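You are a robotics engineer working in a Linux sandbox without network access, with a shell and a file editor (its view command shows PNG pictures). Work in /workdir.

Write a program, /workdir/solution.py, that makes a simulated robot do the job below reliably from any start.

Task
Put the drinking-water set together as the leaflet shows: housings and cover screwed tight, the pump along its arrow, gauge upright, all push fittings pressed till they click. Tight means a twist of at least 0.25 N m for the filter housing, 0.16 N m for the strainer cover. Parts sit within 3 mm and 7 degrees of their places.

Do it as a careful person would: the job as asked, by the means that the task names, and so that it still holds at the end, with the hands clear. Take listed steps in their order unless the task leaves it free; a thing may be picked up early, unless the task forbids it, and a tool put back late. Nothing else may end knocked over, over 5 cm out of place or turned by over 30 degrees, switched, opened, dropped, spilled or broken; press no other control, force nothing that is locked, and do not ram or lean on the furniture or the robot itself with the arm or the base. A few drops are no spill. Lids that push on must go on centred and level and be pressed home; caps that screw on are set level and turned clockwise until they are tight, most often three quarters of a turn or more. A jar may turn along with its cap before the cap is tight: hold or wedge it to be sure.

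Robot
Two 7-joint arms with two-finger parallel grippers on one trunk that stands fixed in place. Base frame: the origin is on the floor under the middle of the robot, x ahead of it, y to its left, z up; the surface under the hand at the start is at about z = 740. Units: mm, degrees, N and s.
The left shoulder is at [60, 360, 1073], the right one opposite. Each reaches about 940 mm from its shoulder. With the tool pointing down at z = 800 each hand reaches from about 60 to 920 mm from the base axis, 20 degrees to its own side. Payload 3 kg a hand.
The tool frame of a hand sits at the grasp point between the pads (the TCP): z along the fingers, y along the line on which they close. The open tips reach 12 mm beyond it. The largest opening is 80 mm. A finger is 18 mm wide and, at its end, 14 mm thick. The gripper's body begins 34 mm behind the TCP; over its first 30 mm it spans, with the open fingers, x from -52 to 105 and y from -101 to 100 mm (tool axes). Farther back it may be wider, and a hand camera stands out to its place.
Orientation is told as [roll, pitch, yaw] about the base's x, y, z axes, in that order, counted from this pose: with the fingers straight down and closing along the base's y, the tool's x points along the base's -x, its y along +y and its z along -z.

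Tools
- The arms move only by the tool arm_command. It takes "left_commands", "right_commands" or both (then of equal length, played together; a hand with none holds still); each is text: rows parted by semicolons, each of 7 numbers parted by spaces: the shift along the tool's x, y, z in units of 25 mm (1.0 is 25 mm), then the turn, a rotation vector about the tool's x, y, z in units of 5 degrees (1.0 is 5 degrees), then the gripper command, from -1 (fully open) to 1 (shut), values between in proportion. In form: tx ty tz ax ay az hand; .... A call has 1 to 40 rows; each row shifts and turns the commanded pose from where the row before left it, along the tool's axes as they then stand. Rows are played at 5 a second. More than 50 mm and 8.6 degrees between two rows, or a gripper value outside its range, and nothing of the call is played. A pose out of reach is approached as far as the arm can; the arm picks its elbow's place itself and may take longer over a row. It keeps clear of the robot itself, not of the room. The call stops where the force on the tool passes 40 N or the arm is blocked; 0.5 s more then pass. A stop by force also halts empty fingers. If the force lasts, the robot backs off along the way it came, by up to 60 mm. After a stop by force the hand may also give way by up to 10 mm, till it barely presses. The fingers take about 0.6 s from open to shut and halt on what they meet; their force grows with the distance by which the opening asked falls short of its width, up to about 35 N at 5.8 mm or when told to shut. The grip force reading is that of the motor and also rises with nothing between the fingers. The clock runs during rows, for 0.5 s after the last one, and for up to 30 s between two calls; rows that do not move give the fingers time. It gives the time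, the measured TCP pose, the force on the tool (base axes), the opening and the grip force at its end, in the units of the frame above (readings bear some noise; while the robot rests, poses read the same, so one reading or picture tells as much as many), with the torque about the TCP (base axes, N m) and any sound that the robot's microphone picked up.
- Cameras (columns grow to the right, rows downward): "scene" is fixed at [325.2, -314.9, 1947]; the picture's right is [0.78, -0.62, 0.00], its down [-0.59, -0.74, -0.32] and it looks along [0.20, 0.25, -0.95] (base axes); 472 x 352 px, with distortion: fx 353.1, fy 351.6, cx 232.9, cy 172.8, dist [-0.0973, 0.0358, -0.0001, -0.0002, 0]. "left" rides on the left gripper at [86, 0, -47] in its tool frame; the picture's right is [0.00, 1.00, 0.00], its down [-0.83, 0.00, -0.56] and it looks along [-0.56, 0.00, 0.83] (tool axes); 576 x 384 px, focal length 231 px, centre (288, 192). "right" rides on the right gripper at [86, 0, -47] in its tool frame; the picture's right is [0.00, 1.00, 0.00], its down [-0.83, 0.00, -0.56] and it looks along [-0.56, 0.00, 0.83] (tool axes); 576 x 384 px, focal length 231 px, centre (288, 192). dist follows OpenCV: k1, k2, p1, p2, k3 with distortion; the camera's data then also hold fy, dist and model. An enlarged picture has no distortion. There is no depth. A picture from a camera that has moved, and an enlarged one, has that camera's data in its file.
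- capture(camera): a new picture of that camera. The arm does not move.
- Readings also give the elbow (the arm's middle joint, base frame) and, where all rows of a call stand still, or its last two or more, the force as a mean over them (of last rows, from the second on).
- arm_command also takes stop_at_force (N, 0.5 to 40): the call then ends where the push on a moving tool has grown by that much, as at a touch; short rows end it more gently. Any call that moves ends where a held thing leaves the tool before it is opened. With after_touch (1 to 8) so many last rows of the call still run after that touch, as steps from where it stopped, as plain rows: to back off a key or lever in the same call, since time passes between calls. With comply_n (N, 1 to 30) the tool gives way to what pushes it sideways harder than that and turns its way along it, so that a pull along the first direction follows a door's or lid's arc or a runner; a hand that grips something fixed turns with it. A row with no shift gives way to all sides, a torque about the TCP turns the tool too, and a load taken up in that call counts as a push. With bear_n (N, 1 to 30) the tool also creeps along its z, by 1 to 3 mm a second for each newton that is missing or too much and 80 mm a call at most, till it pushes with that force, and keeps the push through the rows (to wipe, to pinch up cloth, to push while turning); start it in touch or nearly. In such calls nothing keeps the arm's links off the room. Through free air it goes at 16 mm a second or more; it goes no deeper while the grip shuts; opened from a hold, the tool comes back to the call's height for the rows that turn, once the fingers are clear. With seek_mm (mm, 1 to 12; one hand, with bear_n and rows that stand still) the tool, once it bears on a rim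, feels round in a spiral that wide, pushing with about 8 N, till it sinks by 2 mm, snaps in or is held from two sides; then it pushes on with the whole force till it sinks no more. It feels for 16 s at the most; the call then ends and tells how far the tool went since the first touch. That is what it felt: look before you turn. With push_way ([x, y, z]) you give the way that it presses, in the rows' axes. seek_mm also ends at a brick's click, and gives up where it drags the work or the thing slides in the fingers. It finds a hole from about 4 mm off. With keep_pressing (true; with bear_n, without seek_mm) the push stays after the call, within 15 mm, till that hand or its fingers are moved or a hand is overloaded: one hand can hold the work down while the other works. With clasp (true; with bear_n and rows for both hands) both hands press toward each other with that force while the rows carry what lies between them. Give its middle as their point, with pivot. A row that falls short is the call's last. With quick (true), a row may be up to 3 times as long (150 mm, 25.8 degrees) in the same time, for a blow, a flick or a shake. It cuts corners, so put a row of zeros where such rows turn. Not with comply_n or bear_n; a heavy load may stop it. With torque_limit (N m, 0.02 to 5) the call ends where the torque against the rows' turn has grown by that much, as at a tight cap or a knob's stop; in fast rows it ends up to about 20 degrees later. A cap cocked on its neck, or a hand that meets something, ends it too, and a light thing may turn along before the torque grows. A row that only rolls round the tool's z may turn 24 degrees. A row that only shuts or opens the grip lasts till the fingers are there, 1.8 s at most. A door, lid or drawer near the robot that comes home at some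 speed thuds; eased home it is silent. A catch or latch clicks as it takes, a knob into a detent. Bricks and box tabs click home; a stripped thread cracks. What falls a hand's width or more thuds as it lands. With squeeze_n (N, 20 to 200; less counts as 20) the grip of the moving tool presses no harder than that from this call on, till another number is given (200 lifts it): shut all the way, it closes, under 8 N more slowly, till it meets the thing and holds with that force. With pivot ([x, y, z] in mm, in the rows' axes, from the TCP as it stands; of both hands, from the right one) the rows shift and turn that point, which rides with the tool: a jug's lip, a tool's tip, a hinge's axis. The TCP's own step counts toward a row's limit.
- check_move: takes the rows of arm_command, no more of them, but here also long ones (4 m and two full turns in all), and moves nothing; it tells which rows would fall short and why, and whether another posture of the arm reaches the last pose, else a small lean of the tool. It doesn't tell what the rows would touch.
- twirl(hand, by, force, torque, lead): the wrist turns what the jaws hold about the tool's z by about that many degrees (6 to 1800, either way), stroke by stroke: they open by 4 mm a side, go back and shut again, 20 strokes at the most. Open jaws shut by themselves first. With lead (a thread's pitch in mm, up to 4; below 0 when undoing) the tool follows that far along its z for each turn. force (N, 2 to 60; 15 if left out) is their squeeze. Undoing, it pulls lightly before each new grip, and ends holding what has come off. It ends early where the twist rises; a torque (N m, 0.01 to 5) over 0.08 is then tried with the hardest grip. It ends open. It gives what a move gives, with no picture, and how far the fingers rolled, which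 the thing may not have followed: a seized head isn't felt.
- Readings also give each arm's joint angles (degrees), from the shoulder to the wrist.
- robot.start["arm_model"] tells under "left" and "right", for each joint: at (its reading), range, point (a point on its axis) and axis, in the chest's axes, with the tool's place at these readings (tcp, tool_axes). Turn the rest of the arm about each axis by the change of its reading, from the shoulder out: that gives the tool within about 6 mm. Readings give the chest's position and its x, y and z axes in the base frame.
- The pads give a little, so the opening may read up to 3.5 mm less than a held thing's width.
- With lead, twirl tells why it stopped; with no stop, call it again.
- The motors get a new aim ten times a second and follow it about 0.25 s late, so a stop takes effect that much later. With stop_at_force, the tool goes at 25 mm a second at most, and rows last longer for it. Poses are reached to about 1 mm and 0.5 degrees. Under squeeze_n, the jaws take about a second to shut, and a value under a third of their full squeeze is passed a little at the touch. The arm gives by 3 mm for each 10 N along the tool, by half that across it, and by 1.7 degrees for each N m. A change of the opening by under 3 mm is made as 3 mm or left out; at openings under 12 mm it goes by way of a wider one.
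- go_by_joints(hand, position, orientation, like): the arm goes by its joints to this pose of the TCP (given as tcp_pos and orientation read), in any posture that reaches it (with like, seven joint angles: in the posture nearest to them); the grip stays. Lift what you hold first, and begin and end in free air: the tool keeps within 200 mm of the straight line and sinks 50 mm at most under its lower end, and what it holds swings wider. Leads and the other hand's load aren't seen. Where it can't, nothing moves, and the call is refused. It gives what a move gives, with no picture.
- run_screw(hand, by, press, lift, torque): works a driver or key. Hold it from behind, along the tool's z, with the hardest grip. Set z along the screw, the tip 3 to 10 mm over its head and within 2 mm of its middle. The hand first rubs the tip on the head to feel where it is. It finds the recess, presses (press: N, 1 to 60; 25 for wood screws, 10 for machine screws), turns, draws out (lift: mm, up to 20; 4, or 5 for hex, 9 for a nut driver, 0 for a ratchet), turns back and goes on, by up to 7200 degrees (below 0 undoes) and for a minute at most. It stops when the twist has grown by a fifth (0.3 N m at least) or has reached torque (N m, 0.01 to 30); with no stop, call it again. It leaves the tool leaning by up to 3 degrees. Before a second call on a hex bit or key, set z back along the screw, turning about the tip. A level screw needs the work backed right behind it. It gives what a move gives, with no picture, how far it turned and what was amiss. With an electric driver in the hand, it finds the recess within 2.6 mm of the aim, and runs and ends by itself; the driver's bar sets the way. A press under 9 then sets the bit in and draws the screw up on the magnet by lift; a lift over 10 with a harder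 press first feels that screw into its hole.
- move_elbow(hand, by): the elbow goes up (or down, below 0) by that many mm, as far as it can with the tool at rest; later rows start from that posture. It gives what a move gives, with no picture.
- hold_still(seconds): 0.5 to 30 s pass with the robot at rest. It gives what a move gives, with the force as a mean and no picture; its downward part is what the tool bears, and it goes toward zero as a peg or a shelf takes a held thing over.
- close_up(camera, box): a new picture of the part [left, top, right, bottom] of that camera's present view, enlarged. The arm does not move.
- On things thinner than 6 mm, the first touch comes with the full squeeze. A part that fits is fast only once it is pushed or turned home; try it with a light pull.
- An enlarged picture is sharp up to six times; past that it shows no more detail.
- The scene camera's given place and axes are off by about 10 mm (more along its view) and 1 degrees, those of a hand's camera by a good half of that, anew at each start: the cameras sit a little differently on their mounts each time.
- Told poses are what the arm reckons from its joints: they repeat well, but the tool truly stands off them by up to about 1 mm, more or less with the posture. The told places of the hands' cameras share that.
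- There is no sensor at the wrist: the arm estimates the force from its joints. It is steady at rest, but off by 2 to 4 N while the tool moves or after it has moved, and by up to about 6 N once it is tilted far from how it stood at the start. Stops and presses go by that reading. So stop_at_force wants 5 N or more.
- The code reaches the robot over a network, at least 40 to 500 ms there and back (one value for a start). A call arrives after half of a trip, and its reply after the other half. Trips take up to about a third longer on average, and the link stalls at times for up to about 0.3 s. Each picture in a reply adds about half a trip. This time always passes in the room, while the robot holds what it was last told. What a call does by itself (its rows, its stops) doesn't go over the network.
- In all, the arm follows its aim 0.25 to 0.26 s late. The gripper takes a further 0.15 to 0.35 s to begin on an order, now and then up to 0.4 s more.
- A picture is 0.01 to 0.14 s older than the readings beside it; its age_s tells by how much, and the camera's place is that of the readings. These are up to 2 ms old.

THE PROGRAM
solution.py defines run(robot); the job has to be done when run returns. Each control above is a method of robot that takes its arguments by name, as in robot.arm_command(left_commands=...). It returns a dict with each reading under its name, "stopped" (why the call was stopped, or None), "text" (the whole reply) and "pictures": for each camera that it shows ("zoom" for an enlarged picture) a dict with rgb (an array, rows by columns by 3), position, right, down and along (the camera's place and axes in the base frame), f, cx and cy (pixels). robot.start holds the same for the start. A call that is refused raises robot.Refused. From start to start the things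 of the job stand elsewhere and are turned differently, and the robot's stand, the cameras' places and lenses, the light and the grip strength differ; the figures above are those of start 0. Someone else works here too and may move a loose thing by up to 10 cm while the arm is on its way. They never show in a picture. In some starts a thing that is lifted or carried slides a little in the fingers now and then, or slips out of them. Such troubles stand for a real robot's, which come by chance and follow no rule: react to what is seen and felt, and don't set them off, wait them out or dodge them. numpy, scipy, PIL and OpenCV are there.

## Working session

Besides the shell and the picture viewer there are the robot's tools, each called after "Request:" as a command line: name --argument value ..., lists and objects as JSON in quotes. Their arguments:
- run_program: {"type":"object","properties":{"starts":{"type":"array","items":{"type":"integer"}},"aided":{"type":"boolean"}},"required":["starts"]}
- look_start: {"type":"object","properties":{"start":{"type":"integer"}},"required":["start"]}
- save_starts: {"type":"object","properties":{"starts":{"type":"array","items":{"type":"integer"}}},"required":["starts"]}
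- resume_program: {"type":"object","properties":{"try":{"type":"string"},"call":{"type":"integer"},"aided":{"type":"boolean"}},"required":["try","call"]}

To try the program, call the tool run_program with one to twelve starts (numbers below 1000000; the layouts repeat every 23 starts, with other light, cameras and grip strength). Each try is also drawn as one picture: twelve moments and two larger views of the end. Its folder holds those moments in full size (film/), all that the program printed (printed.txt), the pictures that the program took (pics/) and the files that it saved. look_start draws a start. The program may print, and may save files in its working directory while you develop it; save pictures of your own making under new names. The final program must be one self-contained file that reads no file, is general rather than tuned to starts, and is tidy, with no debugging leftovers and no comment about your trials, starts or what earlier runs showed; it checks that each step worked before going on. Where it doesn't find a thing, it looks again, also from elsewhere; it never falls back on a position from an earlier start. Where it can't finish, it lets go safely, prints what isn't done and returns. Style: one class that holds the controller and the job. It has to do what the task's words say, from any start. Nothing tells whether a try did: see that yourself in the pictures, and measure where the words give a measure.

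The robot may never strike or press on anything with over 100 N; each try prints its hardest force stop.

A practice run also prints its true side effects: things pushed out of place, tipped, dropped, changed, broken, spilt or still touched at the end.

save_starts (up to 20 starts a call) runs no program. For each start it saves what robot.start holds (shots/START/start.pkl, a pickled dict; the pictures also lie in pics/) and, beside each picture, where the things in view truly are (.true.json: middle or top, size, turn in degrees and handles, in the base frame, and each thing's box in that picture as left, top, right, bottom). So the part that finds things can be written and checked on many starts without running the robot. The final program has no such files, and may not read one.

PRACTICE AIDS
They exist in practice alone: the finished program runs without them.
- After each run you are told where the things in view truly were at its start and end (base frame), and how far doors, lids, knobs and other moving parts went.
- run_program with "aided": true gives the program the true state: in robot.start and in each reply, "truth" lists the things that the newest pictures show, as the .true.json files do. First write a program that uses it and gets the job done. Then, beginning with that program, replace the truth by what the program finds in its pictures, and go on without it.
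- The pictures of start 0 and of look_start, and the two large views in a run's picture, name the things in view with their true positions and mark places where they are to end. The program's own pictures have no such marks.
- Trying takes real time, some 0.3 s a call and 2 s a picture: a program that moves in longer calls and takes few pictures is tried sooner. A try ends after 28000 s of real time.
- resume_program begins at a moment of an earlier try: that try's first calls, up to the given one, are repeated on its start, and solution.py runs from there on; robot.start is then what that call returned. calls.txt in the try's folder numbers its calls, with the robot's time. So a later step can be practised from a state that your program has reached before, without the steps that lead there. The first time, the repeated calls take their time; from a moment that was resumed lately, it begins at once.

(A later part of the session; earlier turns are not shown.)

```bash
cd /workdir && cat src/00_head.py src/10_geom.py src/20_models.py
```

```text
"""Puts the drinking-water set together as its leaflet shows.

Parts are found and measured by fitting their shapes to the hand cameras' pictures. A small planner
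picks grasps, and regrasps on the table, that the arms reach without touching anything else.
Units are mm, degrees and N; poses are 4 x 4 matrices in the base frame.
"""
from collections import Counter
from itertools import islice
from types import SimpleNamespace as Record

import cv2
import numpy as np
from scipy.optimize import least_squares
from scipy.spatial.transform import Rotation

# ---------------------------------------------------------------- poses

X, Y, Z = np.eye(3)
DOWN = np.diag([-1.0, 1.0, -1.0])
inverse = np.linalg.inv


def altered(record, **changes):
    return Record(**{**vars(record), **changes})


def turn(vector):
    """Rotation matrix (or matrices) of a rotation vector in degrees."""
    return Rotation.from_rotvec(np.radians(vector)).as_matrix()


def turn_of(matrix):
    return np.degrees(Rotation.from_matrix(matrix).as_rotvec())


def pose(place=(0, 0, 0), axes=np.eye(3)):
    place, axes = np.asarray(place, float), np.asarray(axes, float)
    result = np.zeros(np.broadcast_shapes(place.shape[:-1], axes.shape[:-2]) + (4, 4))
    result[..., :3, :3], result[..., :3, 3], result[..., 3, 3] = axes, place, 1
    return result


def carry(frame, points):
    """Points of a frame (or of each of many frames) in the frame's parent."""
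    points = np.asarray(points, float)
    place = frame[..., :3, 3] if points.ndim == 1 else frame[..., None, :3, 3]
    return points @ np.swapaxes(frame[..., :3, :3], -1, -2) + place


def shifted(frame, by):
    return pose(frame[..., :3, 3] + by, frame[..., :3, :3])


def nudge(step):
    """The small motion [shift, turn]."""
    return pose(step[:3], turn(step[3:6]))


def norm(vectors):
    return np.linalg.norm(vectors, axis=-1)


def unit(vectors):
    return vectors / np.maximum(norm(vectors), 1e-9)[..., None]


def angle_between(a, b):
    return np.degrees(np.arccos(np.clip(np.sum(unit(a) * unit(b), -1), -1, 1)))


def is_near(a, b, distance, angle):
    """Whether two poses differ by no more than a distance and an angle."""
    return norm(a[:3, 3] - b[:3, 3]) <= distance and norm(turn_of(a[:3, :3].T @ b[:3, :3])) <= angle


def heading(vector):
    return np.degrees(np.arctan2(vector[..., 1], vector[..., 0]))


def wrap(angle):
    return (angle + 180) % 360 - 180


# ---------------------------------------------------------------- shapes

def rod(colour, radius, start, end, at=(0, 0), axis=2, taper=None, rims=(0, 1)):
    """A cylinder along a main axis; with taper, the radius at its end, a cone."""
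    radii = radius, radius if taper is None else taper
    centre = np.insert(np.array(at, float), axis, (start + end) / 2)
    half = np.insert(np.full(2, float(max(radii))), axis, (end - start) / 2)
    ends = [circle(radii[i], np.insert(np.array(at, float), axis, (start, end)[i]), axis) for i in (0, 1)]
    return Record(colour=colour, centre=centre, half=half, axis=axis, radii=radii,
                  rims=[ends[i] for i in rims], corners=np.vstack(ends))


def block(colour, xs, ys, zs):
    low, high = np.array([xs, ys, zs], float).T
    corners = np.where(np.indices((2, 2, 2)).reshape(3, -1).T, high, low)
    return Record(colour=colour, centre=(low + high) / 2, half=(high - low) / 2, axis=None, corners=corners)


def circle(radius, centre, axis=2, count=24):
    angles = np.linspace(0, 2 * np.pi, count, endpoint=False)
    return np.insert(radius * np.c_[np.cos(angles), np.sin(angles)], axis, 0, axis=1) + centre


def spot(colour, radius, centre, facing=1):
    """A round mark or hole on a level face."""
    return Record(colour=colour, corners=circle(radius, centre), facing=facing, round=True)


def patch(colour, corners, height):
    """A flat mark on an upper face."""
    corners = np.array([(x, y, height) for x, y in corners], float)
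    return Record(colour=colour, corners=corners, facing=1, round=False)


def along_line(a, b, spacing):
    count = max(2, int(round(norm(b - a) / spacing)))
    return a + (np.arange(count)[:, None] + 0.5) / count * (b - a), np.tile(unit(b - a), (count, 1))


def along_circle(corners, spacing):
    centre = corners.mean(0)
    u, v = corners[0] - centre, corners[len(corners) // 4] - centre
    angles = np.linspace(0, 2 * np.pi, max(10, int(round(2 * np.pi * norm(u) / spacing))), endpoint=False)[:, None]
    return centre + np.cos(angles) * u + np.sin(angles) * v, unit(np.cos(angles) * v - np.sin(angles) * u)


def shape(solids, marks=(), spacing=2.0, clear=False):
    """A rigid thing of solids and flat marks, with points and tangents along its fixed edges."""
    edges = []
    for solid in solids:
        if solid.axis is None:
            edges += [along_line(solid.corners[i], solid.corners[i | bit], spacing)
                      for i in range(8) for bit in (1, 2, 4) if not i & bit]
        else:
            edges += [along_circle(rim, spacing) for rim in solid.rims]
    for mark in marks:
        mark.bearer = np.argmin([distance_to([solid], mark.corners).max() for solid in solids])
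        if mark.round:
            edges.append(along_circle(mark.corners, spacing))
        else:
            edges += [along_line(a, b, spacing) for a, b in zip(mark.corners, np.roll(mark.corners, 1, 0))]
    hull = np.vstack([solid.corners for solid in solids])
    low, high = hull.min(0), hull.max(0)
    return Record(solids=solids, marks=marks, spacing=spacing, clear=clear, hull=hull,
                  middle=(low + high) / 2, reach=norm(hull - (low + high) / 2).max(),
                  points=np.vstack([e[0] for e in edges]), tangents=np.vstack([e[1] for e in edges]))


def crossing(solid, starts, rays, shrink=0.0):
    """How far along each ray it enters a solid and how far it leaves it; it misses where the first is greater."""
    starts, rays, half = starts - solid.centre, rays + 1e-7, np.maximum(solid.half - shrink, 0.05)
    a, b = (-half - starts) / rays, (half - starts) / rays
    enter, leave = np.minimum(a, b).max(-1), np.maximum(a, b).min(-1)
    if solid.axis is not None:
        s, d = np.delete(starts, solid.axis, -1), np.delete(rays, solid.axis, -1)
        square = (d * d).sum(-1)
        nearest = -(s * d).sum(-1) / square
        room = (min(solid.radii) - shrink) ** 2 - ((s + nearest[..., None] * d) ** 2).sum(-1)
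        span = np.sign(room) * np.sqrt(np.abs(room) / square)
        enter, leave = np.maximum(enter, nearest - span), np.minimum(leave, nearest + span)
    return enter, leave


def hidden(solids, points, eye):
    """Which points have one of the solids between themselves and the eye."""
    result = np.zeros(len(points), bool)
    for solid in solids:
        enter, leave = crossing(solid, points, eye - points, 0.3)
        result |= np.maximum(enter, 0) < np.minimum(leave, 1)
    return result


def outline(model, eye):
    """Points and tangents of a shape's edges and of its round solids' flanks as seen from the eye."""
    points, tangents = [model.points], [model.tangents]
    for solid in model.solids:
        if solid.axis is None or solid.half[solid.axis] < 0.9:
            continue
        axis = np.eye(3)[solid.axis]
        toward = (eye - solid.centre) * (1 - axis)
        cosine = np.mean(solid.radii) / max(norm(toward), 1e-6)
        if cosine < 0.9:
            for side in (-1, 1):
                out = cosine * unit(toward) + side * np.sqrt(1 - cosine ** 2) * np.cross(axis, unit(toward))
                line = along_line(solid.centre - axis * solid.half + solid.radii[0] * out,
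                                  solid.centre + axis * solid.half + solid.radii[1] * out, model.spacing)
                points.append(line[0])
                tangents.append(line[1])
    return np.vstack(points), np.vstack(tangents)


def distance_to(solids, points):
    """Signed distance of points from the nearest of the solids."""
    result = np.full(points.shape[:-1], np.inf)
    for solid in solids:
        offset = np.abs(points - solid.centre)
        if solid.axis is None:
            excess = offset - solid.half
        else:
            u, v = (i for i in range(3) if i != solid.axis)
            excess = np.stack([np.hypot(offset[..., u], offset[..., v]) - max(solid.radii),
                               offset[..., solid.axis] - solid.half[solid.axis]], -1)
        result = np.minimum(result, norm(np.maximum(excess, 0)) + np.minimum(excess.max(-1), 0))
    return result


# ---------------------------------------------------------------- the set

TABLE = 740.0
PLATE_TOP = TABLE + 23
BACK, FRONT = 42.0, -45.0
HEADS = [(BACK, 88.0), (BACK, 0.0), (BACK, -88.0)]
STRAINER, GAUGE_SOCKET, INLET, OUTLET = (FRONT, 137.0), (FRONT, -140.0), (BACK, 152.0), (BACK, -152.0)
RISERS = [(FRONT, 83.0), (FRONT, -83.0)]
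THREAD_PITCH, RING_SQUASHED, RING_EASED = 3.0, 35.5, 50.0


def arrow(x, half, neck, barb, shaft, height):
    """A red arrow that points along -y."""
    side = [(x + barb, -neck), (x + shaft, -neck), (x + shaft, half)]
    return patch("red", [(x, -half)] + side + [(2 * x - u, v) for u, v in side[::-1]], height)


def plate_shape():
    """The base plate: origin in the middle of its top, x away from the robot."""
    solids = [block("white", (-84.5, 84.5), (-179.3, 179.3), (-23, 0))]
    marks = []
    for at in HEADS:
        solids += [rod("white", 21, 0, 21, at), rod("white", 5, 21, 36, at, rims=()),
                   rod("white", 5, 36, 39, at, taper=3, rims=(1,))]
    solids += [rod("white", 13.9, 0, 12.6, STRAINER), rod("white", 8, 12.6, 24, STRAINER, rims=()),
               rod("white", 8, 24, 27, STRAINER, taper=6.2, rims=(1,))]
    for at, height in ((INLET, 20), (OUTLET, 20), (GAUGE_SOCKET, 20), (RISERS[0], 50), (RISERS[1], 50)):
        solids.append(rod("grey", 8.8, 0, height, at))
        marks.append(spot("black", 4.8, (*at, height)))
    for side in (-1, 1):
        solids += [block("grey", sorted((FRONT + side * 23, FRONT + side * 26)), (-47, 47), (0, 8)),
                   block("grey", (FRONT - 23, FRONT + 23), sorted((side * 44, side * 47)), (0, 8))]
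    return shape(solids, marks, 3.0)


def tube_shape(colour, radius, bore, height, side=None, hole="black"):
    solids = [rod(side or colour, radius, 0, height)]
    marks = [spot(colour, radius, (0, 0, height)), spot(colour, radius, (0, 0, 0), -1)] if side else []
    return shape(solids, marks + [spot(hole, bore, (0, 0, height)), spot(hole, bore, (0, 0, 0), -1)])


def mesh_shape():
    solids = [rod("black", 11.4, 0, 3, rims=(0,)), rod("steel", 11.4, 3, 31, rims=()), rod("black", 11.4, 31, 34, rims=(1,))]
    return shape(solids, [spot("black", 8.8, (0, 0, 34)), spot("black", 8.8, (0, 0, 0), -1)])


def cup_shape(radius, bore, height):
    return shape([rod("clear", radius, 0, height - 2.3), rod("clear", radius, height - 2.3, height, taper=radius - 3.6, rims=(1,)),
                  rod("clear", bore, 0, height - 4.9)], clear=True)


def stem(at=(0, 0)):
    return [rod("white", 3.3, 0, 2.2, at, taper=4.6), rod("white", 4.6, 2.2, 14, at, rims=(1,))]


def pump_shape():
    solids = [block("black", (-22, 22), (-43, 43), (0, 4)), block("black", (-17.5, 17.5), (10, 42), (4, 30)),
              rod("grey", 13, -40, 10, (0, 19.5), axis=1), block("black", (-11, 11), (-40, 40), (29, 36))]
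    solids += [rod("grey", 9, 36, 50, (0, y)) for y in (-28, 28)]
    marks = [spot("black", 4.9, (0, y, 50)) for y in (-28, 28)]
    marks += [patch("white", [(-9.3, -17.3), (9.3, -17.3), (9.3, 17.3), (-9.3, 17.3)], 36), arrow(0, 15.4, 1.8, 8.1, 2.5, 36)]
    return shape(solids, marks)


def link_shape():
    solids = [rod("blue", 5, -13.4, 13.4, (0, 30), axis=1, rims=())]
    for side in (-1, 1):
        at = (0, side * 27.5)
        solids += stem(at) + [rod("white", 8, 14, 36.7, at), rod("white", 8, 36.7, 39, at, taper=5.5, rims=(1,)),
                              rod("white", 7.5, *sorted((side * 13.4, side * 27.5)), (0, 30), axis=1, rims=(int(side < 0),))]
    return shape(solids, spacing=1.5)


def tail_shape(colour):
    barbs = [rod(colour, 5.5, z, z + 5, taper=4.4) for z in (32, 37, 42)]
    return shape(stem() + [rod(colour, 9, 14, 28), rod(colour, 4.4, 28, 32, rims=(0,))] + barbs, spacing=1.0)


def gauge_shape(marked):
    solids = stem() + [rod("grey", 7, 14, 22.5), rod("black", 19, 22.5, 37.5), rod("black", 19, 37.5, 39, taper=17.1, rims=())]
    label = patch("blue", [(-15.2, -4.8), (-10.2, -4.8), (-10.2, 4.8), (-15.2, 4.8)], 39)
    needle = patch("black", [(0.4, 0.4), (-0.4, -0.4), (-11.2, 10.6), (-10.6, 11.2)], 39)
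    return shape(solids, [spot("white", 17.1, (0, 0, 39)), spot("black", 2, (0, 0, 39))] + [label, needle] * marked, 1.2)


PLATE = plate_shape()
UPRIGHT, LYING, OVERTURNED = np.eye(3), turn(90 * Y), turn(180 * Y)


def grasps(width, opening, ways, offset=0.0, turns=(0,), roll=0, cost=0.0, at=(0, 0, 0), soft=False):
    """Tool poses in a part's frame. ways: leans from the part's axis, each with the TCP's height on that axis.

    From leans of 35 degrees on, the TCP stands off the axis, so that the fingertips clear the table when the part lies.
    Each also tells how far the jaws are shut, how far their reading may then be off the width, and where they let go.
    """
    return [Record(frame=pose(at, turn(spin * Z)) @ pose((-offset * (lean > 35), 0, height), turn(-lean * Y) @ DOWN @ turn((flip + roll) * Z)),
                   width=width, opening=opening, release=min(width + (30 if soft else 10), opening), cost=cost,
                   shut=RING_SQUASHED if soft else 0.0, leeway=20.0 if soft else 4.5)
            for lean, height in ways for spin in turns for flip in (0, 180)]


def kind(name, model, rests, spins=1, level=TABLE, solids=None, holds=(), lays=1, squeeze=200, presses=(), twin=None):
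    """A sort of thing.

    rests: the ways it can lie, the usual one first; lays: how many of them it may be put down in;
    spins: how often it repeats about its z; level: what it is expected on; holds: its grasps;
    presses: the points by which it is pressed home; twin: an axis about which it looks much the same after half a turn.
    Its record also tells, as plain, the share of its edges that has to show for it to count as seen.
    """
    twin = None if twin is None else pose(model.middle, turn(180 * twin)) @ pose(-model.middle)
    return Record(name=name, shape=model, rests=rests, spins=spins, level=level, solids=solids or model.solids,
                  holds=holds, lays=lays, squeeze=squeeze, presses=presses, twin=twin, plain=0.22 if model.clear else 0.3)


ROUND = 24
TABS = [block("white", (-12.5, 12.5), (-201.5, 201.5), (-23, -20))] + [rod("grey", 5, -20, -17, (0, y)) for y in (-190.5, 190.5)]
BASE = kind("base plate", PLATE, [UPRIGHT], solids=PLATE.solids + TABS)
LEAFLET = kind("leaflet", shape([block("paper", (0, 1), (-211, 211), (0, 302))], spacing=6), [turn(30 * Y)],
               solids=[block("paper", (-2, 150), (-216, 216), (-2, 306))])
BOARD = kind("board", shape([block("wood", (-48.5, 48.5), (-101.5, 101.5), (0, 17))], spacing=4), [UPRIGHT], 2)
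RACK = kind("rack", shape([block("wood", (-123, 123), ys, (0, 8)) for ys in ((-15, -9), (9, 15))], spacing=4), [UPRIGHT], 2,
            solids=[block("wood", (-123, 123), (-15, 15), (0, 8))])
RING = kind("seal ring", tube_shape("red", 29, 22.8, 5, hole="grey"), [UPRIGHT], ROUND, TABLE + 8,
            holds=grasps(42, 72, [(0, 6.2)], soft=True) + grasps(42, 72, [(15, 8), (30, 9), (44, 9)], cost=1.5, soft=True)
            + grasps(42, 72, [(0, 13.6), (15, 15.5)], cost=7, soft=True) + grasps(42, 63, [(0, 10), (0, 14.2), (15, 16.1), (30, 17.1)], cost=12, soft=True))
RING_WALL = Record(solids=[rod("red", 3.1, 0, 5, at[:2]) for at in circle(25.9, (0, 0, 0), count=40)])
CARTRIDGES = [kind(colour + " cartridge", tube_shape(colour, 17, 5.56, 70, side), [UPRIGHT, LYING], ROUND, lays=2, squeeze=20,
                   holds=grasps(34, 54, [(0, 55), (15, 55), (30, 55), (45, 54), (58, 52), (90, 35)])
                   + grasps(34, 43, [(0, 60), (20, 62), (45, 60), (90, 35), (125, 16)], 4, cost=2))
              for colour, side in (("white", "pale"), ("black", None), ("orange", None))]
HOUSING = kind("filter housing", cup_shape(27.5, 23, 105), [LYING, UPRIGHT, OVERTURNED], ROUND, lays=2, twin=X,
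               holds=grasps(55, 78, [(0, 88), (20, 88), (42, 86), (55, 84), (90, 52)])
               + grasps(55, 66, [(42, 86), (65, 80), (90, 52), (90, 25), (90, 80), (115, 25), (138, 19)], 6, cost=2))
MESH = kind("strainer mesh", mesh_shape(), [UPRIGHT, LYING], ROUND, lays=2, squeeze=20,
            holds=grasps(23, 44, [(0, 27), (15, 28), (30, 29), (45, 26), (90, 17)], 5.5)
            + grasps(23, 31, [(0, 36), (20, 37), (45, 31), (90, 17), (130, 10)], 5.5, cost=2))
COVER = kind("strainer cover", cup_shape(20, 15, 56), [LYING, UPRIGHT, OVERTURNED], ROUND, lays=2, twin=X,
             holds=grasps(40, 62, [(0, 46), (20, 44), (42, 42), (55, 40), (90, 28)])
             + grasps(40, 50, [(42, 42), (65, 36), (90, 28), (115, 20), (138, 14)], 6, cost=2) + grasps(56, 70, [(90, 28)], 13, roll=90, cost=3))
PUMP = kind("pump", pump_shape(), [UPRIGHT, turn(99 * Y), turn(-99 * Y)], presses=[(0, 0, 36)], twin=Z,
            holds=grasps(74, 80, [(0, 49.5)]) + grasps(74, 80, [(15, 51), (30, 52), (48, 52)], 7, (0, 180), cost=0.5)
            + grasps(22, 48, [(0, 42), (15, 43), (30, 44)], turns=(90, -90), cost=2)
            + grasps(18, 40, [(48, 52)], 6, range(0, 181, 30), cost=5, at=(0, -28, 0))
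            + grasps(18, 40, [(48, 52)], 6, range(180, 361, 30), cost=5, at=(0, 28, 0)))
LINK = kind("link pipe", link_shape(), [LYING, UPRIGHT, OVERTURNED], 2, presses=[(0, 0, 35), (0, 27.5, 39), (0, -27.5, 39)],
            holds=grasps(71, 80, [(0, 30), (40, 28), (48, 28), (56, 28), (72, 27), (108, 24), (130, 23)], 9) + grasps(71, 80, [(90, 26)], 6)
            + grasps(12, 28, [(90, 30)], 6, roll=90, cost=2) + grasps(12, 28, [(90, 30)], 10, turns=(-35, -18, 18, 35), roll=90, cost=3))
TAILS = [kind(colour + " hose tail", tail_shape(colour), [LYING, UPRIGHT, OVERTURNED], ROUND, presses=[(0, 0, 47)],
              holds=grasps(18, 40, [(0, 30), (40, 25), (48, 25), (56, 25), (72, 23), (108, 20), (130, 19)], 8) + grasps(18, 40, [(90, 21)], 5)
              + grasps(18, 26, [(45, 25), (90, 21), (130, 19)], 8, cost=2) + grasps(47, 60, [(90, 23.5)], 9, roll=90, cost=3))
         for colour in ("blue", "green")]
GAUGE = kind("gauge", gauge_shape(True), [UPRIGHT, OVERTURNED, turn(55 * Y), LYING], presses=[(0, 0, 39)],
             holds=grasps(38, 58, [(0, 33)], turns=range(0, 180, 15)) + grasps(38, 58, [(18, 34), (34, 35), (50, 35)], turns=range(0, 360, 20), cost=0.3))
# A gauge that has fallen over is stood in its socket whichever way its label faces, and taken again from there.
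FALLEN_GAUGE = kind("gauge", gauge_shape(False), GAUGE.rests[::-1], ROUND, lays=2,
                    holds=grasps(38, 58, [(0, 33), (18, 34), (34, 35), (50, 35)], 3)
                    + grasps(38, 50, [(40, 35), (55, 33), (72, 31), (90, 30), (115, 22), (130, 21), (145, 21)], 3, cost=2))


def fitting(sort, at, seat, entry, finish=None, torque=0.0, release=None):
    """A step of the leaflet. Heights of the part's foot over the plate: at home, at first contact, where it is let go and where it lands."""
    release = seat if release is None else release
    return Record(sort=sort, at=at, seat=seat, entry=entry, finish=finish, torque=torque, release=release,
                  landing={"screw": release, "press": release - 1}.get(finish, seat), turns=360 * (release - seat) / THREAD_PITCH)


STEPS = ([fitting(RING, HEADS[i], 0, 39, "tuck", release=16) for i in (2, 0, 1)]
         + [fitting(sort, at, 21, 39) for sort, at in zip(CARTRIDGES, HEADS)]
         + [fitting(HOUSING, at, 6, 91, "screw", 0.5, release=15) for at in HEADS]
         + [fitting(MESH, STRAINER, 15, 27), fitting(COVER, STRAINER, 1, 49, "screw", 0.35, release=10), fitting(PUMP, (FRONT, 0), 1, 8, "press", release=2)]
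         + [fitting(LINK, (FRONT, y), 37, 52, "press", release=41) for y in (55.5, -55.5)]
         + [fitting(sort, at, 6, 20, "press", release=10) for sort, at in zip(TAILS + [GAUGE], (INLET, OUTLET, GAUGE_SOCKET))])
STEPS = [altered(step, number=number) for number, step in enumerate(STEPS)]


def last_step(sort):
    return [step for step in STEPS if step.sort.name == sort.name][-1]


def finger_solids(opening, margin=0.0):
    """The two fingers in the tool's frame."""
    return [block("hand", (-width - margin, width + margin), sorted((side * (opening / 2 + inner - margin), side * (opening / 2 + outer + margin))),
                  (back - margin, front + margin))
            for side in (-1, 1) for width, inner, outer, back, front in ((9, 0, 14, -8, 12), (10, 2, 21, -22, -8), (11, 7, 27, -36, -22))]
```

```bash
cd /workdir && cat src/70_job.py | sed -n 1,380p
```

```text
# ---------------------------------------------------------------- the controller and the job

SEARCH_ORDER = [BOARD, RING, RING, RING, RACK, PUMP, *CARTRIDGES[1:], LINK, LINK, *TAILS, GAUGE, CARTRIDGES[0], MESH,
                HOUSING, HOUSING, HOUSING, COVER]
PARKS = {hand: pose((380, -520 * side, 1080), DOWN) for hand, side in SIDES.items()}


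class Assembler:
    """Works with one hand at a time while the other one is parked."""

    def __init__(self, robot):
        self.robot, self.now = robot, robot.start
        self.hand, self.held, self.clicks = None, None, 0
        self.openings = dict.fromkeys(SIDES, 80.0)
        self.mounts, self.plates = dict.fromkeys(SIDES, np.eye(4)), {}
        self.things, self.floor, self.bench = [], TABLE + 115, None

    # ------------------------------------------------------------ moving

    def call(self, control, **arguments):
        self.now = getattr(self.robot, control)(**arguments)
        self.clicks += "snap" in str(self.now.get("heard"))
        return self.now["stopped"]

    def read(self, name):
        return np.array(self.now[f"{self.hand}_{name}"])

    def tool(self):
        return pose(self.read("tcp_pos"), Rotation.from_euler("xyz", self.read("orientation"), degrees=True).as_matrix() @ DOWN)

    def play(self, rows, **options):
        """Plays rows of shifts and turns with the grip as it is; tells why they were stopped, if they were."""
        rows = [[*row, 1 - self.openings[self.hand] / 40] for row in rows]
        for first in range(0, len(rows), 40):
            if self.call("arm_command", **{self.hand + "_commands": rows_text(rows[first:first + 40])}, **options):
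                break
        return self.now["stopped"]

    def line(self, tool, stride=30.0, **options):
        return self.play(rows_through([self.tool(), tool], stride), **options)

    def settle(self, tool):
        for _ in range(3):
            if is_near(tool, self.tool(), 0.5, 0.35) or self.line(tool):
                break

    def jaws(self, opening, **options):
        if opening != self.openings[self.hand]:
            self.openings[self.hand] = opening
            self.play(np.zeros((2, 6)), **options)

    def use(self, hand):
        if self.hand not in (None, hand):
            self.go(PARKS[self.hand])
        self.hand = hand

    def others(self, thing=None):
        return [other for other in self.things if other is not thing and not other.lost]

    def travel(self, tool, stride, **options):
        if self.line(tool, stride, **options):
            raise RuntimeError(f"the arm was stopped: {self.now['stopped']}")

    def ease_out(self, height):
        """Lifts the hand slowly out of a place in which it may be caught; a stop that comes of a push dying away doesn't count."""
        tool = shifted(self.tool(), height * Z)
        if self.line(tool, 4, stop_at_force=20):
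            if norm(self.read("force")) > 12:
                raise RuntimeError("the hand is caught")
            self.travel(tool, 4, stop_at_force=20)

    def go(self, tool, opening=None, detour=True):
        """Takes the tool up, over everything and down to a pose; up there the jaws go to the opening."""
        load = carry(inverse(self.held.grip), self.held.thing.sort.shape.hull) if self.held else np.zeros((0, 3))
        maps = height_maps(self.others(self.held and self.held.thing), max(self.floor, TABLE + 62))
        openings = [self.read("grip_width")] + [opening] * (opening is not None)
        path = plan_route(maps, self.hand, self.read("joint angles"), tool, openings, load)
        if path is None or not self.follow(path, opening):
            if not detour:
                raise RuntimeError("there is no way for the arm")
            self.go(pose((480, -250 * SIDES[self.hand], 1080), DOWN), opening, False)
            return self.go(tool, opening, False)
        if not is_near(tool, self.tool(), 2, 1):
            self.travel(tool, 14)

    def follow(self, path, opening):
        """Goes up to the start of a way and along it, in pieces that are nearly straight; tells whether it got there."""
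        tools, start = arm_at(self.hand, path).tool, 0
        rise = tools[0, 2, 3] - self.tool()[2, 3]
        if rise > 4:
            self.travel(shifted(self.tool(), rise * Z), 30)
        if opening is not None:
            self.jaws(opening)
        for end in straight_pieces(tools[:, :3, 3]):
            angles = Rotation.from_matrix(tools[end, :3, :3] @ DOWN).as_euler("xyz", degrees=True)
            try:
                if self.call("go_by_joints", hand=self.hand, position=tools[end, :3, 3].tolist(), orientation=angles.tolist(), like=path[end].tolist()):
                    raise RuntimeError(f"the arm was stopped: {self.now['stopped']}")
            except self.robot.Refused:
                self.play(rows_through([self.tool(), *tools[end:start:-3][::-1]], 30))
            if not is_near(tools[end], self.tool(), 12, 6):
                return False
            start = end
        return True

    def go_to_best(self, tools, opening, others, extras=0.0, above=0.0):
        """Goes, with the hand that it suits best, over the easiest of the tool poses; gives its number."""
        costs = tool_costs(height_maps(others, self.floor), tools, opening, opening) + extras + self.change_costs()[:, None]
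        if not np.isfinite(costs.min()):
            raise RuntimeError("there is no room for the hand")
        side, number = np.unravel_index(costs.argmin(), costs.shape)
        self.use(list(SIDES)[side])
        self.go(shifted(tools[number], above * Z), None if self.held else opening)
        return number

    def change_costs(self):
        return np.array([0.0 if hand == self.hand else 0.8 for hand in SIDES])

    def own_hand(self):
        """Costs that rule out the other hand."""
        return np.array([[0.0 if hand == self.hand else np.inf] for hand in SIDES])

    # ------------------------------------------------------------ looking

    def view_of(self, picture):
        view = make_view(picture, self.mounts[self.hand])
        view.blockers = [(finger_solids(self.read("grip_width"), 1.5), self.tool())]
        return view

    def look(self):
        return self.view_of(self.robot.capture(camera=self.hand)["pictures"][self.hand])

    def zoom(self, point, reach, thing=None):
        """An enlarged view round a point, in which all other things count as hiding what lies behind them."""
        camera = self.tool() @ CAMERA @ self.mounts[self.hand]
        half = np.clip(FOCAL * reach / norm(point - camera[:3, 3]), 32, PICTURE[1] / 2) * PICTURE / PICTURE[1]
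        centre = np.clip(pixels(Record(camera=camera, f=FOCAL, centre=PICTURE / 2), point), half, PICTURE - half)
        box = [int(value) for value in np.r_[centre - half, centre + half]]
        view = self.view_of(self.robot.close_up(camera=self.hand, box=box)["pictures"]["zoom"])
        view.blockers += [(other.sort.solids, other.frame) for other in self.others(thing) if norm(other.frame[:3, 3] - point) < 300]
        return view

    def measure(self, thing, spread, strictness=1.0):
        """Takes a close look at a resting thing and corrects its pose; tells whether it was there."""
        sort = thing.sort
        view = self.zoom(carry(thing.frame, sort.shape.middle), 1.25 * sort.shape.reach + 10, thing)
        fits = fit_twins([view], sort, thing.frame, spread)
        lead = thing.lead + fits[0].score - fits[-1].score
        fit = fits[0] if lead >= 0 else fits[-1]
        if sort is GAUGE:
            fit = fit_part([view], sort, face_label(view, fit.frame), spread)
        seen = fit.score > sort.plain * strictness
        if seen:
            thing.frame, thing.lead = self.surfaced(sort, fit.frame), min(abs(lead), 0.1)
        return seen

    def sight_seat(self, view, step, held=None):
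        """Corrects where this hand takes the plate to be, from a view of a step's place."""
        blockers = [blocker for blocker in view.blockers if blocker[0] is not BASE.solids] + ([(held.sort.solids, held.frame)] if held else [])
        plate = self.plates[self.hand]
        fit = fit_pose([altered(view, blockers=blockers)], PLATE, plate, (1.2, 1.2, 0.6, 0.05, 0.05, 0.1),
                       pivot=carry(plate, (*step.at, 20)), spans=(4, 2, 1.5), contrast=7.0, guesses=100)
        return fit.frame if fit.score > 0.3 else plate

    def overview(self, hand, middle):
        """Views of one side of the table, and of the plate from round about."""
        side, views = SIDES[hand], []
        self.use(hand)
        for point, bearing, slant, distance in (((500, middle[1] - 20 * side, TABLE), 10, 8, 390), ((500, middle[1] - 380 * side, TABLE), 0, 5, 420),
                                                ((800, middle[1] - 380 * side, TABLE), 0, 32, 470), ((820, middle[1] - 80 * side, TABLE), 12, 30, 440),
                                                (middle, -20, 48, 260), (middle, 70, 40, 270), (middle, 130, 20, 290)):
            outward = wrap(heading(point - SHOULDERS[hand]) - bearing * side)
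            tools = np.array([looking(point, bearing * side + share * outward, slant + share * (52 - slant), distance + 150 * share)
                              for share in np.linspace(0, 1, 7)])
            possible = np.isfinite(tool_costs(height_maps(self.others(), self.floor), tools, 80, 80)[list(SIDES).index(hand)])
            if possible.any():
                self.go(tools[possible.argmax()], 80.0)
                views.append(self.look())
        return views

    def look_round(self, point, count=2):
        """Views of a point from different sides."""
        ways = np.array([(bearing, slant, distance) for bearing in range(0, 360, 30) for slant in (10, 25, 40, 52) for distance in (260, 360, 500)], float)
        tools, views = np.array([looking(point, *way) for way in ways]), []
        target = Record(camera=pose(np.append(point[:2], TABLE + 12)), blockers=[(other.sort.solids, other.frame) for other in self.others()])
        extras = ways[:, 1] / 30 + ways[:, 2] / 100 + 4 * blocked(target, (tools @ CAMERA)[:, :3, 3])
        for _ in range(count):
            number = self.go_to_best(tools, 80.0, self.others(), extras)
            extras = extras + 3 * ramp(np.abs(wrap(ways[:, 0] - ways[number, 0])), 90, 0)
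            views.append(self.look())
        return views

    def prepare(self, views, thing=None, askew=False):
        """Sorts the pixels of views by colour, leaving out the known things but for those that a thing may lie on."""
        bearers = [RACK, BASE, BOARD] if askew else [RACK] if thing and thing.sort is RING else []
        for view in views:
            view.blockers[1:] = [(other.sort.solids, other.frame) for other in self.others(thing) if other.sort.name in (BASE.name, LEAFLET.name, BOARD.name)]
            paint(view, self.bench)
        for other in self.others(thing):
            if not any(other.sort is sort for sort in bearers):
                set_aside(views, other.sort.solids, other.frame)
        return views

    def survey(self):
        """Finds the plate, gauges both cameras on it and finds everything else."""
        for hand in SIDES:
            self.use(hand)
        for point in ((560, -60, TABLE), (640, -200, TABLE), (640, 100, TABLE)):
            self.go(looking(point, 10, 10, 400))
            view = self.look()
            found = fit_pose([view], PLATE, find_plate(view), (10, 10, 6, 0.7, 0.7, 1.2), spans=(20, 10, 5, 3), guesses=1500)
            if found.score > 0.42:
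                break
        else:
            raise RuntimeError("the base plate wasn't found")
        plate, views = pose(np.append(found.frame[:2, 3], PLATE_TOP), turn(heading(found.frame[:3, 0]) * Z)), []
        for hand in ("right", "left"):
            own = self.overview(hand, plate[:3, 3])
            gauged = calibrate(own, plate)
            if gauged is None:
                raise RuntimeError("the base plate can't be measured")
            self.mounts[hand], self.plates[hand] = gauged.mount, gauged.plate
            for view in own:
                view.camera = view.told @ gauged.mount
            views += own[:4]
        self.bench = plate[:2, 3] + np.array([(-410, -675), (420, 675)])
        self.note(BASE, self.plates["right"])
        self.note(LEAFLET, find_leaflet(self.prepare(views), plate).frame)
        self.prepare(views)
        for sort in SEARCH_ORDER:
            hit = match(views, sort, sort.rests[:1 + sort.shape.clear], sort.level, self.bench)
            if hit and not hit.sure:
                views += self.prepare(self.look_round(hit.frame[:3, 3]))
            if not (hit and hit.sure):
                hit = match(views, sort, sort.rests, sort.level, self.bench)
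            self.note(sort, hit.frame if hit and hit.sure else None)
            if hit and hit.sure:
                set_aside(views, sort.solids, hit.frame)
        self.floor = TABLE

    def note(self, sort, frame):
        self.things.append(Record(sort=sort, frame=frame, lost=frame is None, loose=bool(sort.holds), faint=False, askew=False, lead=0.0,
                                  failed=[], doubts=Counter()))

    def best_match(self, views, thing, askew):
        """What speaks most for a thing that rests on the table or, with askew, leans somewhere near its last place."""
        sort, rests, levels, area = thing.sort, thing.sort.rests, {thing.sort.level, TABLE}, self.bench
        if askew:
            leans = [tilt * axis for tilt in (-45, -30, -15, 15, 30, 45) for axis in (Y, X)[:1 + (sort.spins < ROUND)]]
            rests = rests + [turn(lean) @ rest for lean in leans for rest in rests]
            levels, area = (TABLE, PLATE_TOP, PLATE_TOP + 15), thing.frame[:2, 3] + np.array([[-220], [220]])
        return max(filter(None, (match(views, sort, rests, level, area, askew) for level in levels)), key=merit, default=None)

    def seek(self, thing):
        """Looks for a thing that isn't where it was expected: near by, all over the table, then on and against other things."""
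        print(f"looking for the {thing.sort.name}")
        thing.lost, self.floor, views, seen = True, TABLE + 115, [], []
        try:
            for attempt in (1, 2) if thing.frame is None else range(4):
                askew = attempt == 3
                if attempt in (1, 2):
                    hand = sorted(SIDES, key=lambda hand: thing.frame is None or norm(thing.frame[:3, 3] - SHOULDERS[hand]))[attempt - 1]
                    views += self.prepare(self.overview(hand, self.plates[hand][:3, 3]), thing)
                else:
                    seen = [np.append(thing.frame[:2, 3], TABLE)]
                    views = self.prepare(self.look_round(seen[0], 2 + askew), thing, askew)
                hit = self.best_match(views, thing, askew)
                if hit and all(norm(hit.frame[:3, 3] - point) > 100 for point in seen):
                    seen.append(hit.frame[:3, 3])
                    views += self.prepare(self.look_round(seen[-1]), thing, askew)
                    hit = self.best_match(views, thing, askew)
                if hit and hit.sure:
                    return self.note_found(thing, hit, views)
        finally:
            self.floor = TABLE

    def note_found(self, thing, hit, views):
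        """Notes a thing's new pose; where it is close to others, it is checked for leaning on them."""
        thing.frame = hit.frame
        if not hit.askew and headroom(height_maps(self.others(), floor=0)[2:3], body_points(thing)) < 0:
            leaning = self.best_match(self.prepare(views, thing, True), thing, True)
            if leaning and leaning.sure and merit(leaning) > merit(hit) + 0.2:
                hit = leaning
        thing.frame, thing.askew, thing.lost, thing.lead = self.surfaced(thing.sort, hit.frame), hit.askew, False, 0.0
        if thing.sort is GAUGE and thing.frame[2, 2] < 0.95:
            thing.sort = FALLEN_GAUGE

    def surfaced(self, sort, frame):
        """A measured pose, raised if it lies a little under the top of the table or the plate."""
        depth = -distance_to(BASE.solids[:1], carry(inverse(self.plates["right"]) @ frame, sort.shape.hull)).min()
        return on_table(sort, shifted(frame, np.clip(depth, 0, 3) * Z))

    # ------------------------------------------------------------ deciding

    def goal_of(self, step, height=None, plate=None):
        return (self.plates["right"] if plate is None else plate) @ pose((*step.at, step.release if height is None else height))

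    def is_over(self, thing, step, distance):
        """Whether a thing was last seen about upright at or over a step's place."""
        return thing.frame is not None and thing.frame[2, 2] > 0.85 and norm((thing.frame - self.goal_of(step))[:2, 3]) < distance

    def built_before(self, step):
        """The parts that will stand on the plate by the time of a step."""
        return [Record(sort=earlier.sort, frame=self.goal_of(earlier, earlier.seat)) for earlier in STEPS[:step.number]]

    def leg_for(self, thing, step, others, lay=False):
        sort = thing.sort
        start = pick_costs(others, thing)
        starting = start.costs + [thing.doubts[mode] for mode in range(len(start.costs))] + np.repeat(self.change_costs(), len(start.holds))
        leg = plan_leg(others + self.built_before(step) * lay, sort, start.holds, starting, self.goal_of(step), lay)
        return leg and altered(leg, thing=thing, step=step, tool=start.tools[leg.mode], act=self.bring)

    def move_for(self, thing, step, others, lay=False):
        """A carry for a thing, or else a push after which it can be taken."""
        leg = self.leg_for(thing, step, others, lay)
        if leg or np.isfinite(pick_cost(others, thing)) or carry(thing.frame, thing.sort.shape.hull)[:, 2].min() > TABLE + 12:
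            return leg
        push = plan_push(others, thing)
        return push and altered(push, thing=thing, last=False, act=self.shove)

    def next_move(self, things, step, lay=False):
        """The best next move for any of the like things, or one that takes a neighbour out of their way, or them out of a tight place."""
        legs = [self.leg_for(thing, step, self.others(thing), lay) for thing in things]
        if any(legs):
            return min(filter(None, legs), key=lambda leg: leg.cost)
        for thing in things:
            others, places = self.others(thing), np.array([thing.frame[:3, 3], self.goal_of(step)[:3, 3]])
            near = sorted((other for other in others if other.loose), key=lambda other: norm(other.frame[:3, 3] - places).min())[:4]
            for plan in (self.leg_for, self.move_for):
                for gone in [[]] + [[other] for other in near] + [near]:
                    move = plan(thing, step, [other for other in others if not any(other is one for one in gone)], lay)
                    if move and not gone:
                        return move
                    for other in gone if move else ():
                        aside = self.leg_for(other, last_step(other.sort), self.others(other), lay=True)
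                        if aside:
                            return aside
        for thing in things:
            pluck = plan_pluck(self.others(thing), thing)
            if pluck:
                return altered(pluck, thing=thing, mode=None, last=False, act=self.pluck)
        return None

    # ------------------------------------------------------------ handling

    def approach(self, move, opening):
        """Comes over a thing and checks on it; gives the tool's pose for the move, or None if it has to be planned anew."""
        thing, expected = move.thing, move.thing.frame
        self.use(move.hand)
        self.go(shifted(backed_off(move.tool), 35 * Z), opening)
        if not self.measure(thing, (4, 4, 2, 3, 3, 5) if thing.askew else (4, 4, 0.7, 0.3, 0.3, 5), 0.6 if thing.faint else 1.4):
            self.seek(thing)
            thing.faint = norm(carry(thing.frame, thing.sort.shape.middle) - carry(expected, thing.sort.shape.middle)) < 8
            return None
        tool = thing.frame @ inverse(expected) @ move.tool
        possible = np.isfinite(tool_costs(height_maps(self.others(thing)), tool[None], opening, opening)[list(SIDES).index(self.hand), 0])
        return tool if is_near(expected, thing.frame, *((5, 7) if possible else (1.2, 1.5))) else None

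    def shove(self, push):
        tool = self.approach(push, push.opening)
        if tool is not None:
            tool = pose(np.append(tool[:2, 3], push.tool[2, 3]), push.tool[:3, :3])
            self.line(shifted(tool, 60 * Z))
            self.line(tool, 5, stop_at_force=10)
            if self.tool()[2, 3] < tool[2, 3] + 3:
                way = push.end[:3, 3] - push.tool[:3, 3]
                self.line(shifted(self.tool(), way), 4, stop_at_force=14)
                self.line(shifted(self.tool(), -4 * unit(way)))
                push.thing.frame = push.target
            self.line(shifted(self.tool(), 70 * Z))
            self.seek(push.thing)

    def pluck(self, move):
        if self.take(move):
            self.set_down()
            self.seek(move.thing)

    def take(self, leg):
        """Picks a thing up; tells whether it is held."""
        thing, hold = leg.thing, leg.hold
```

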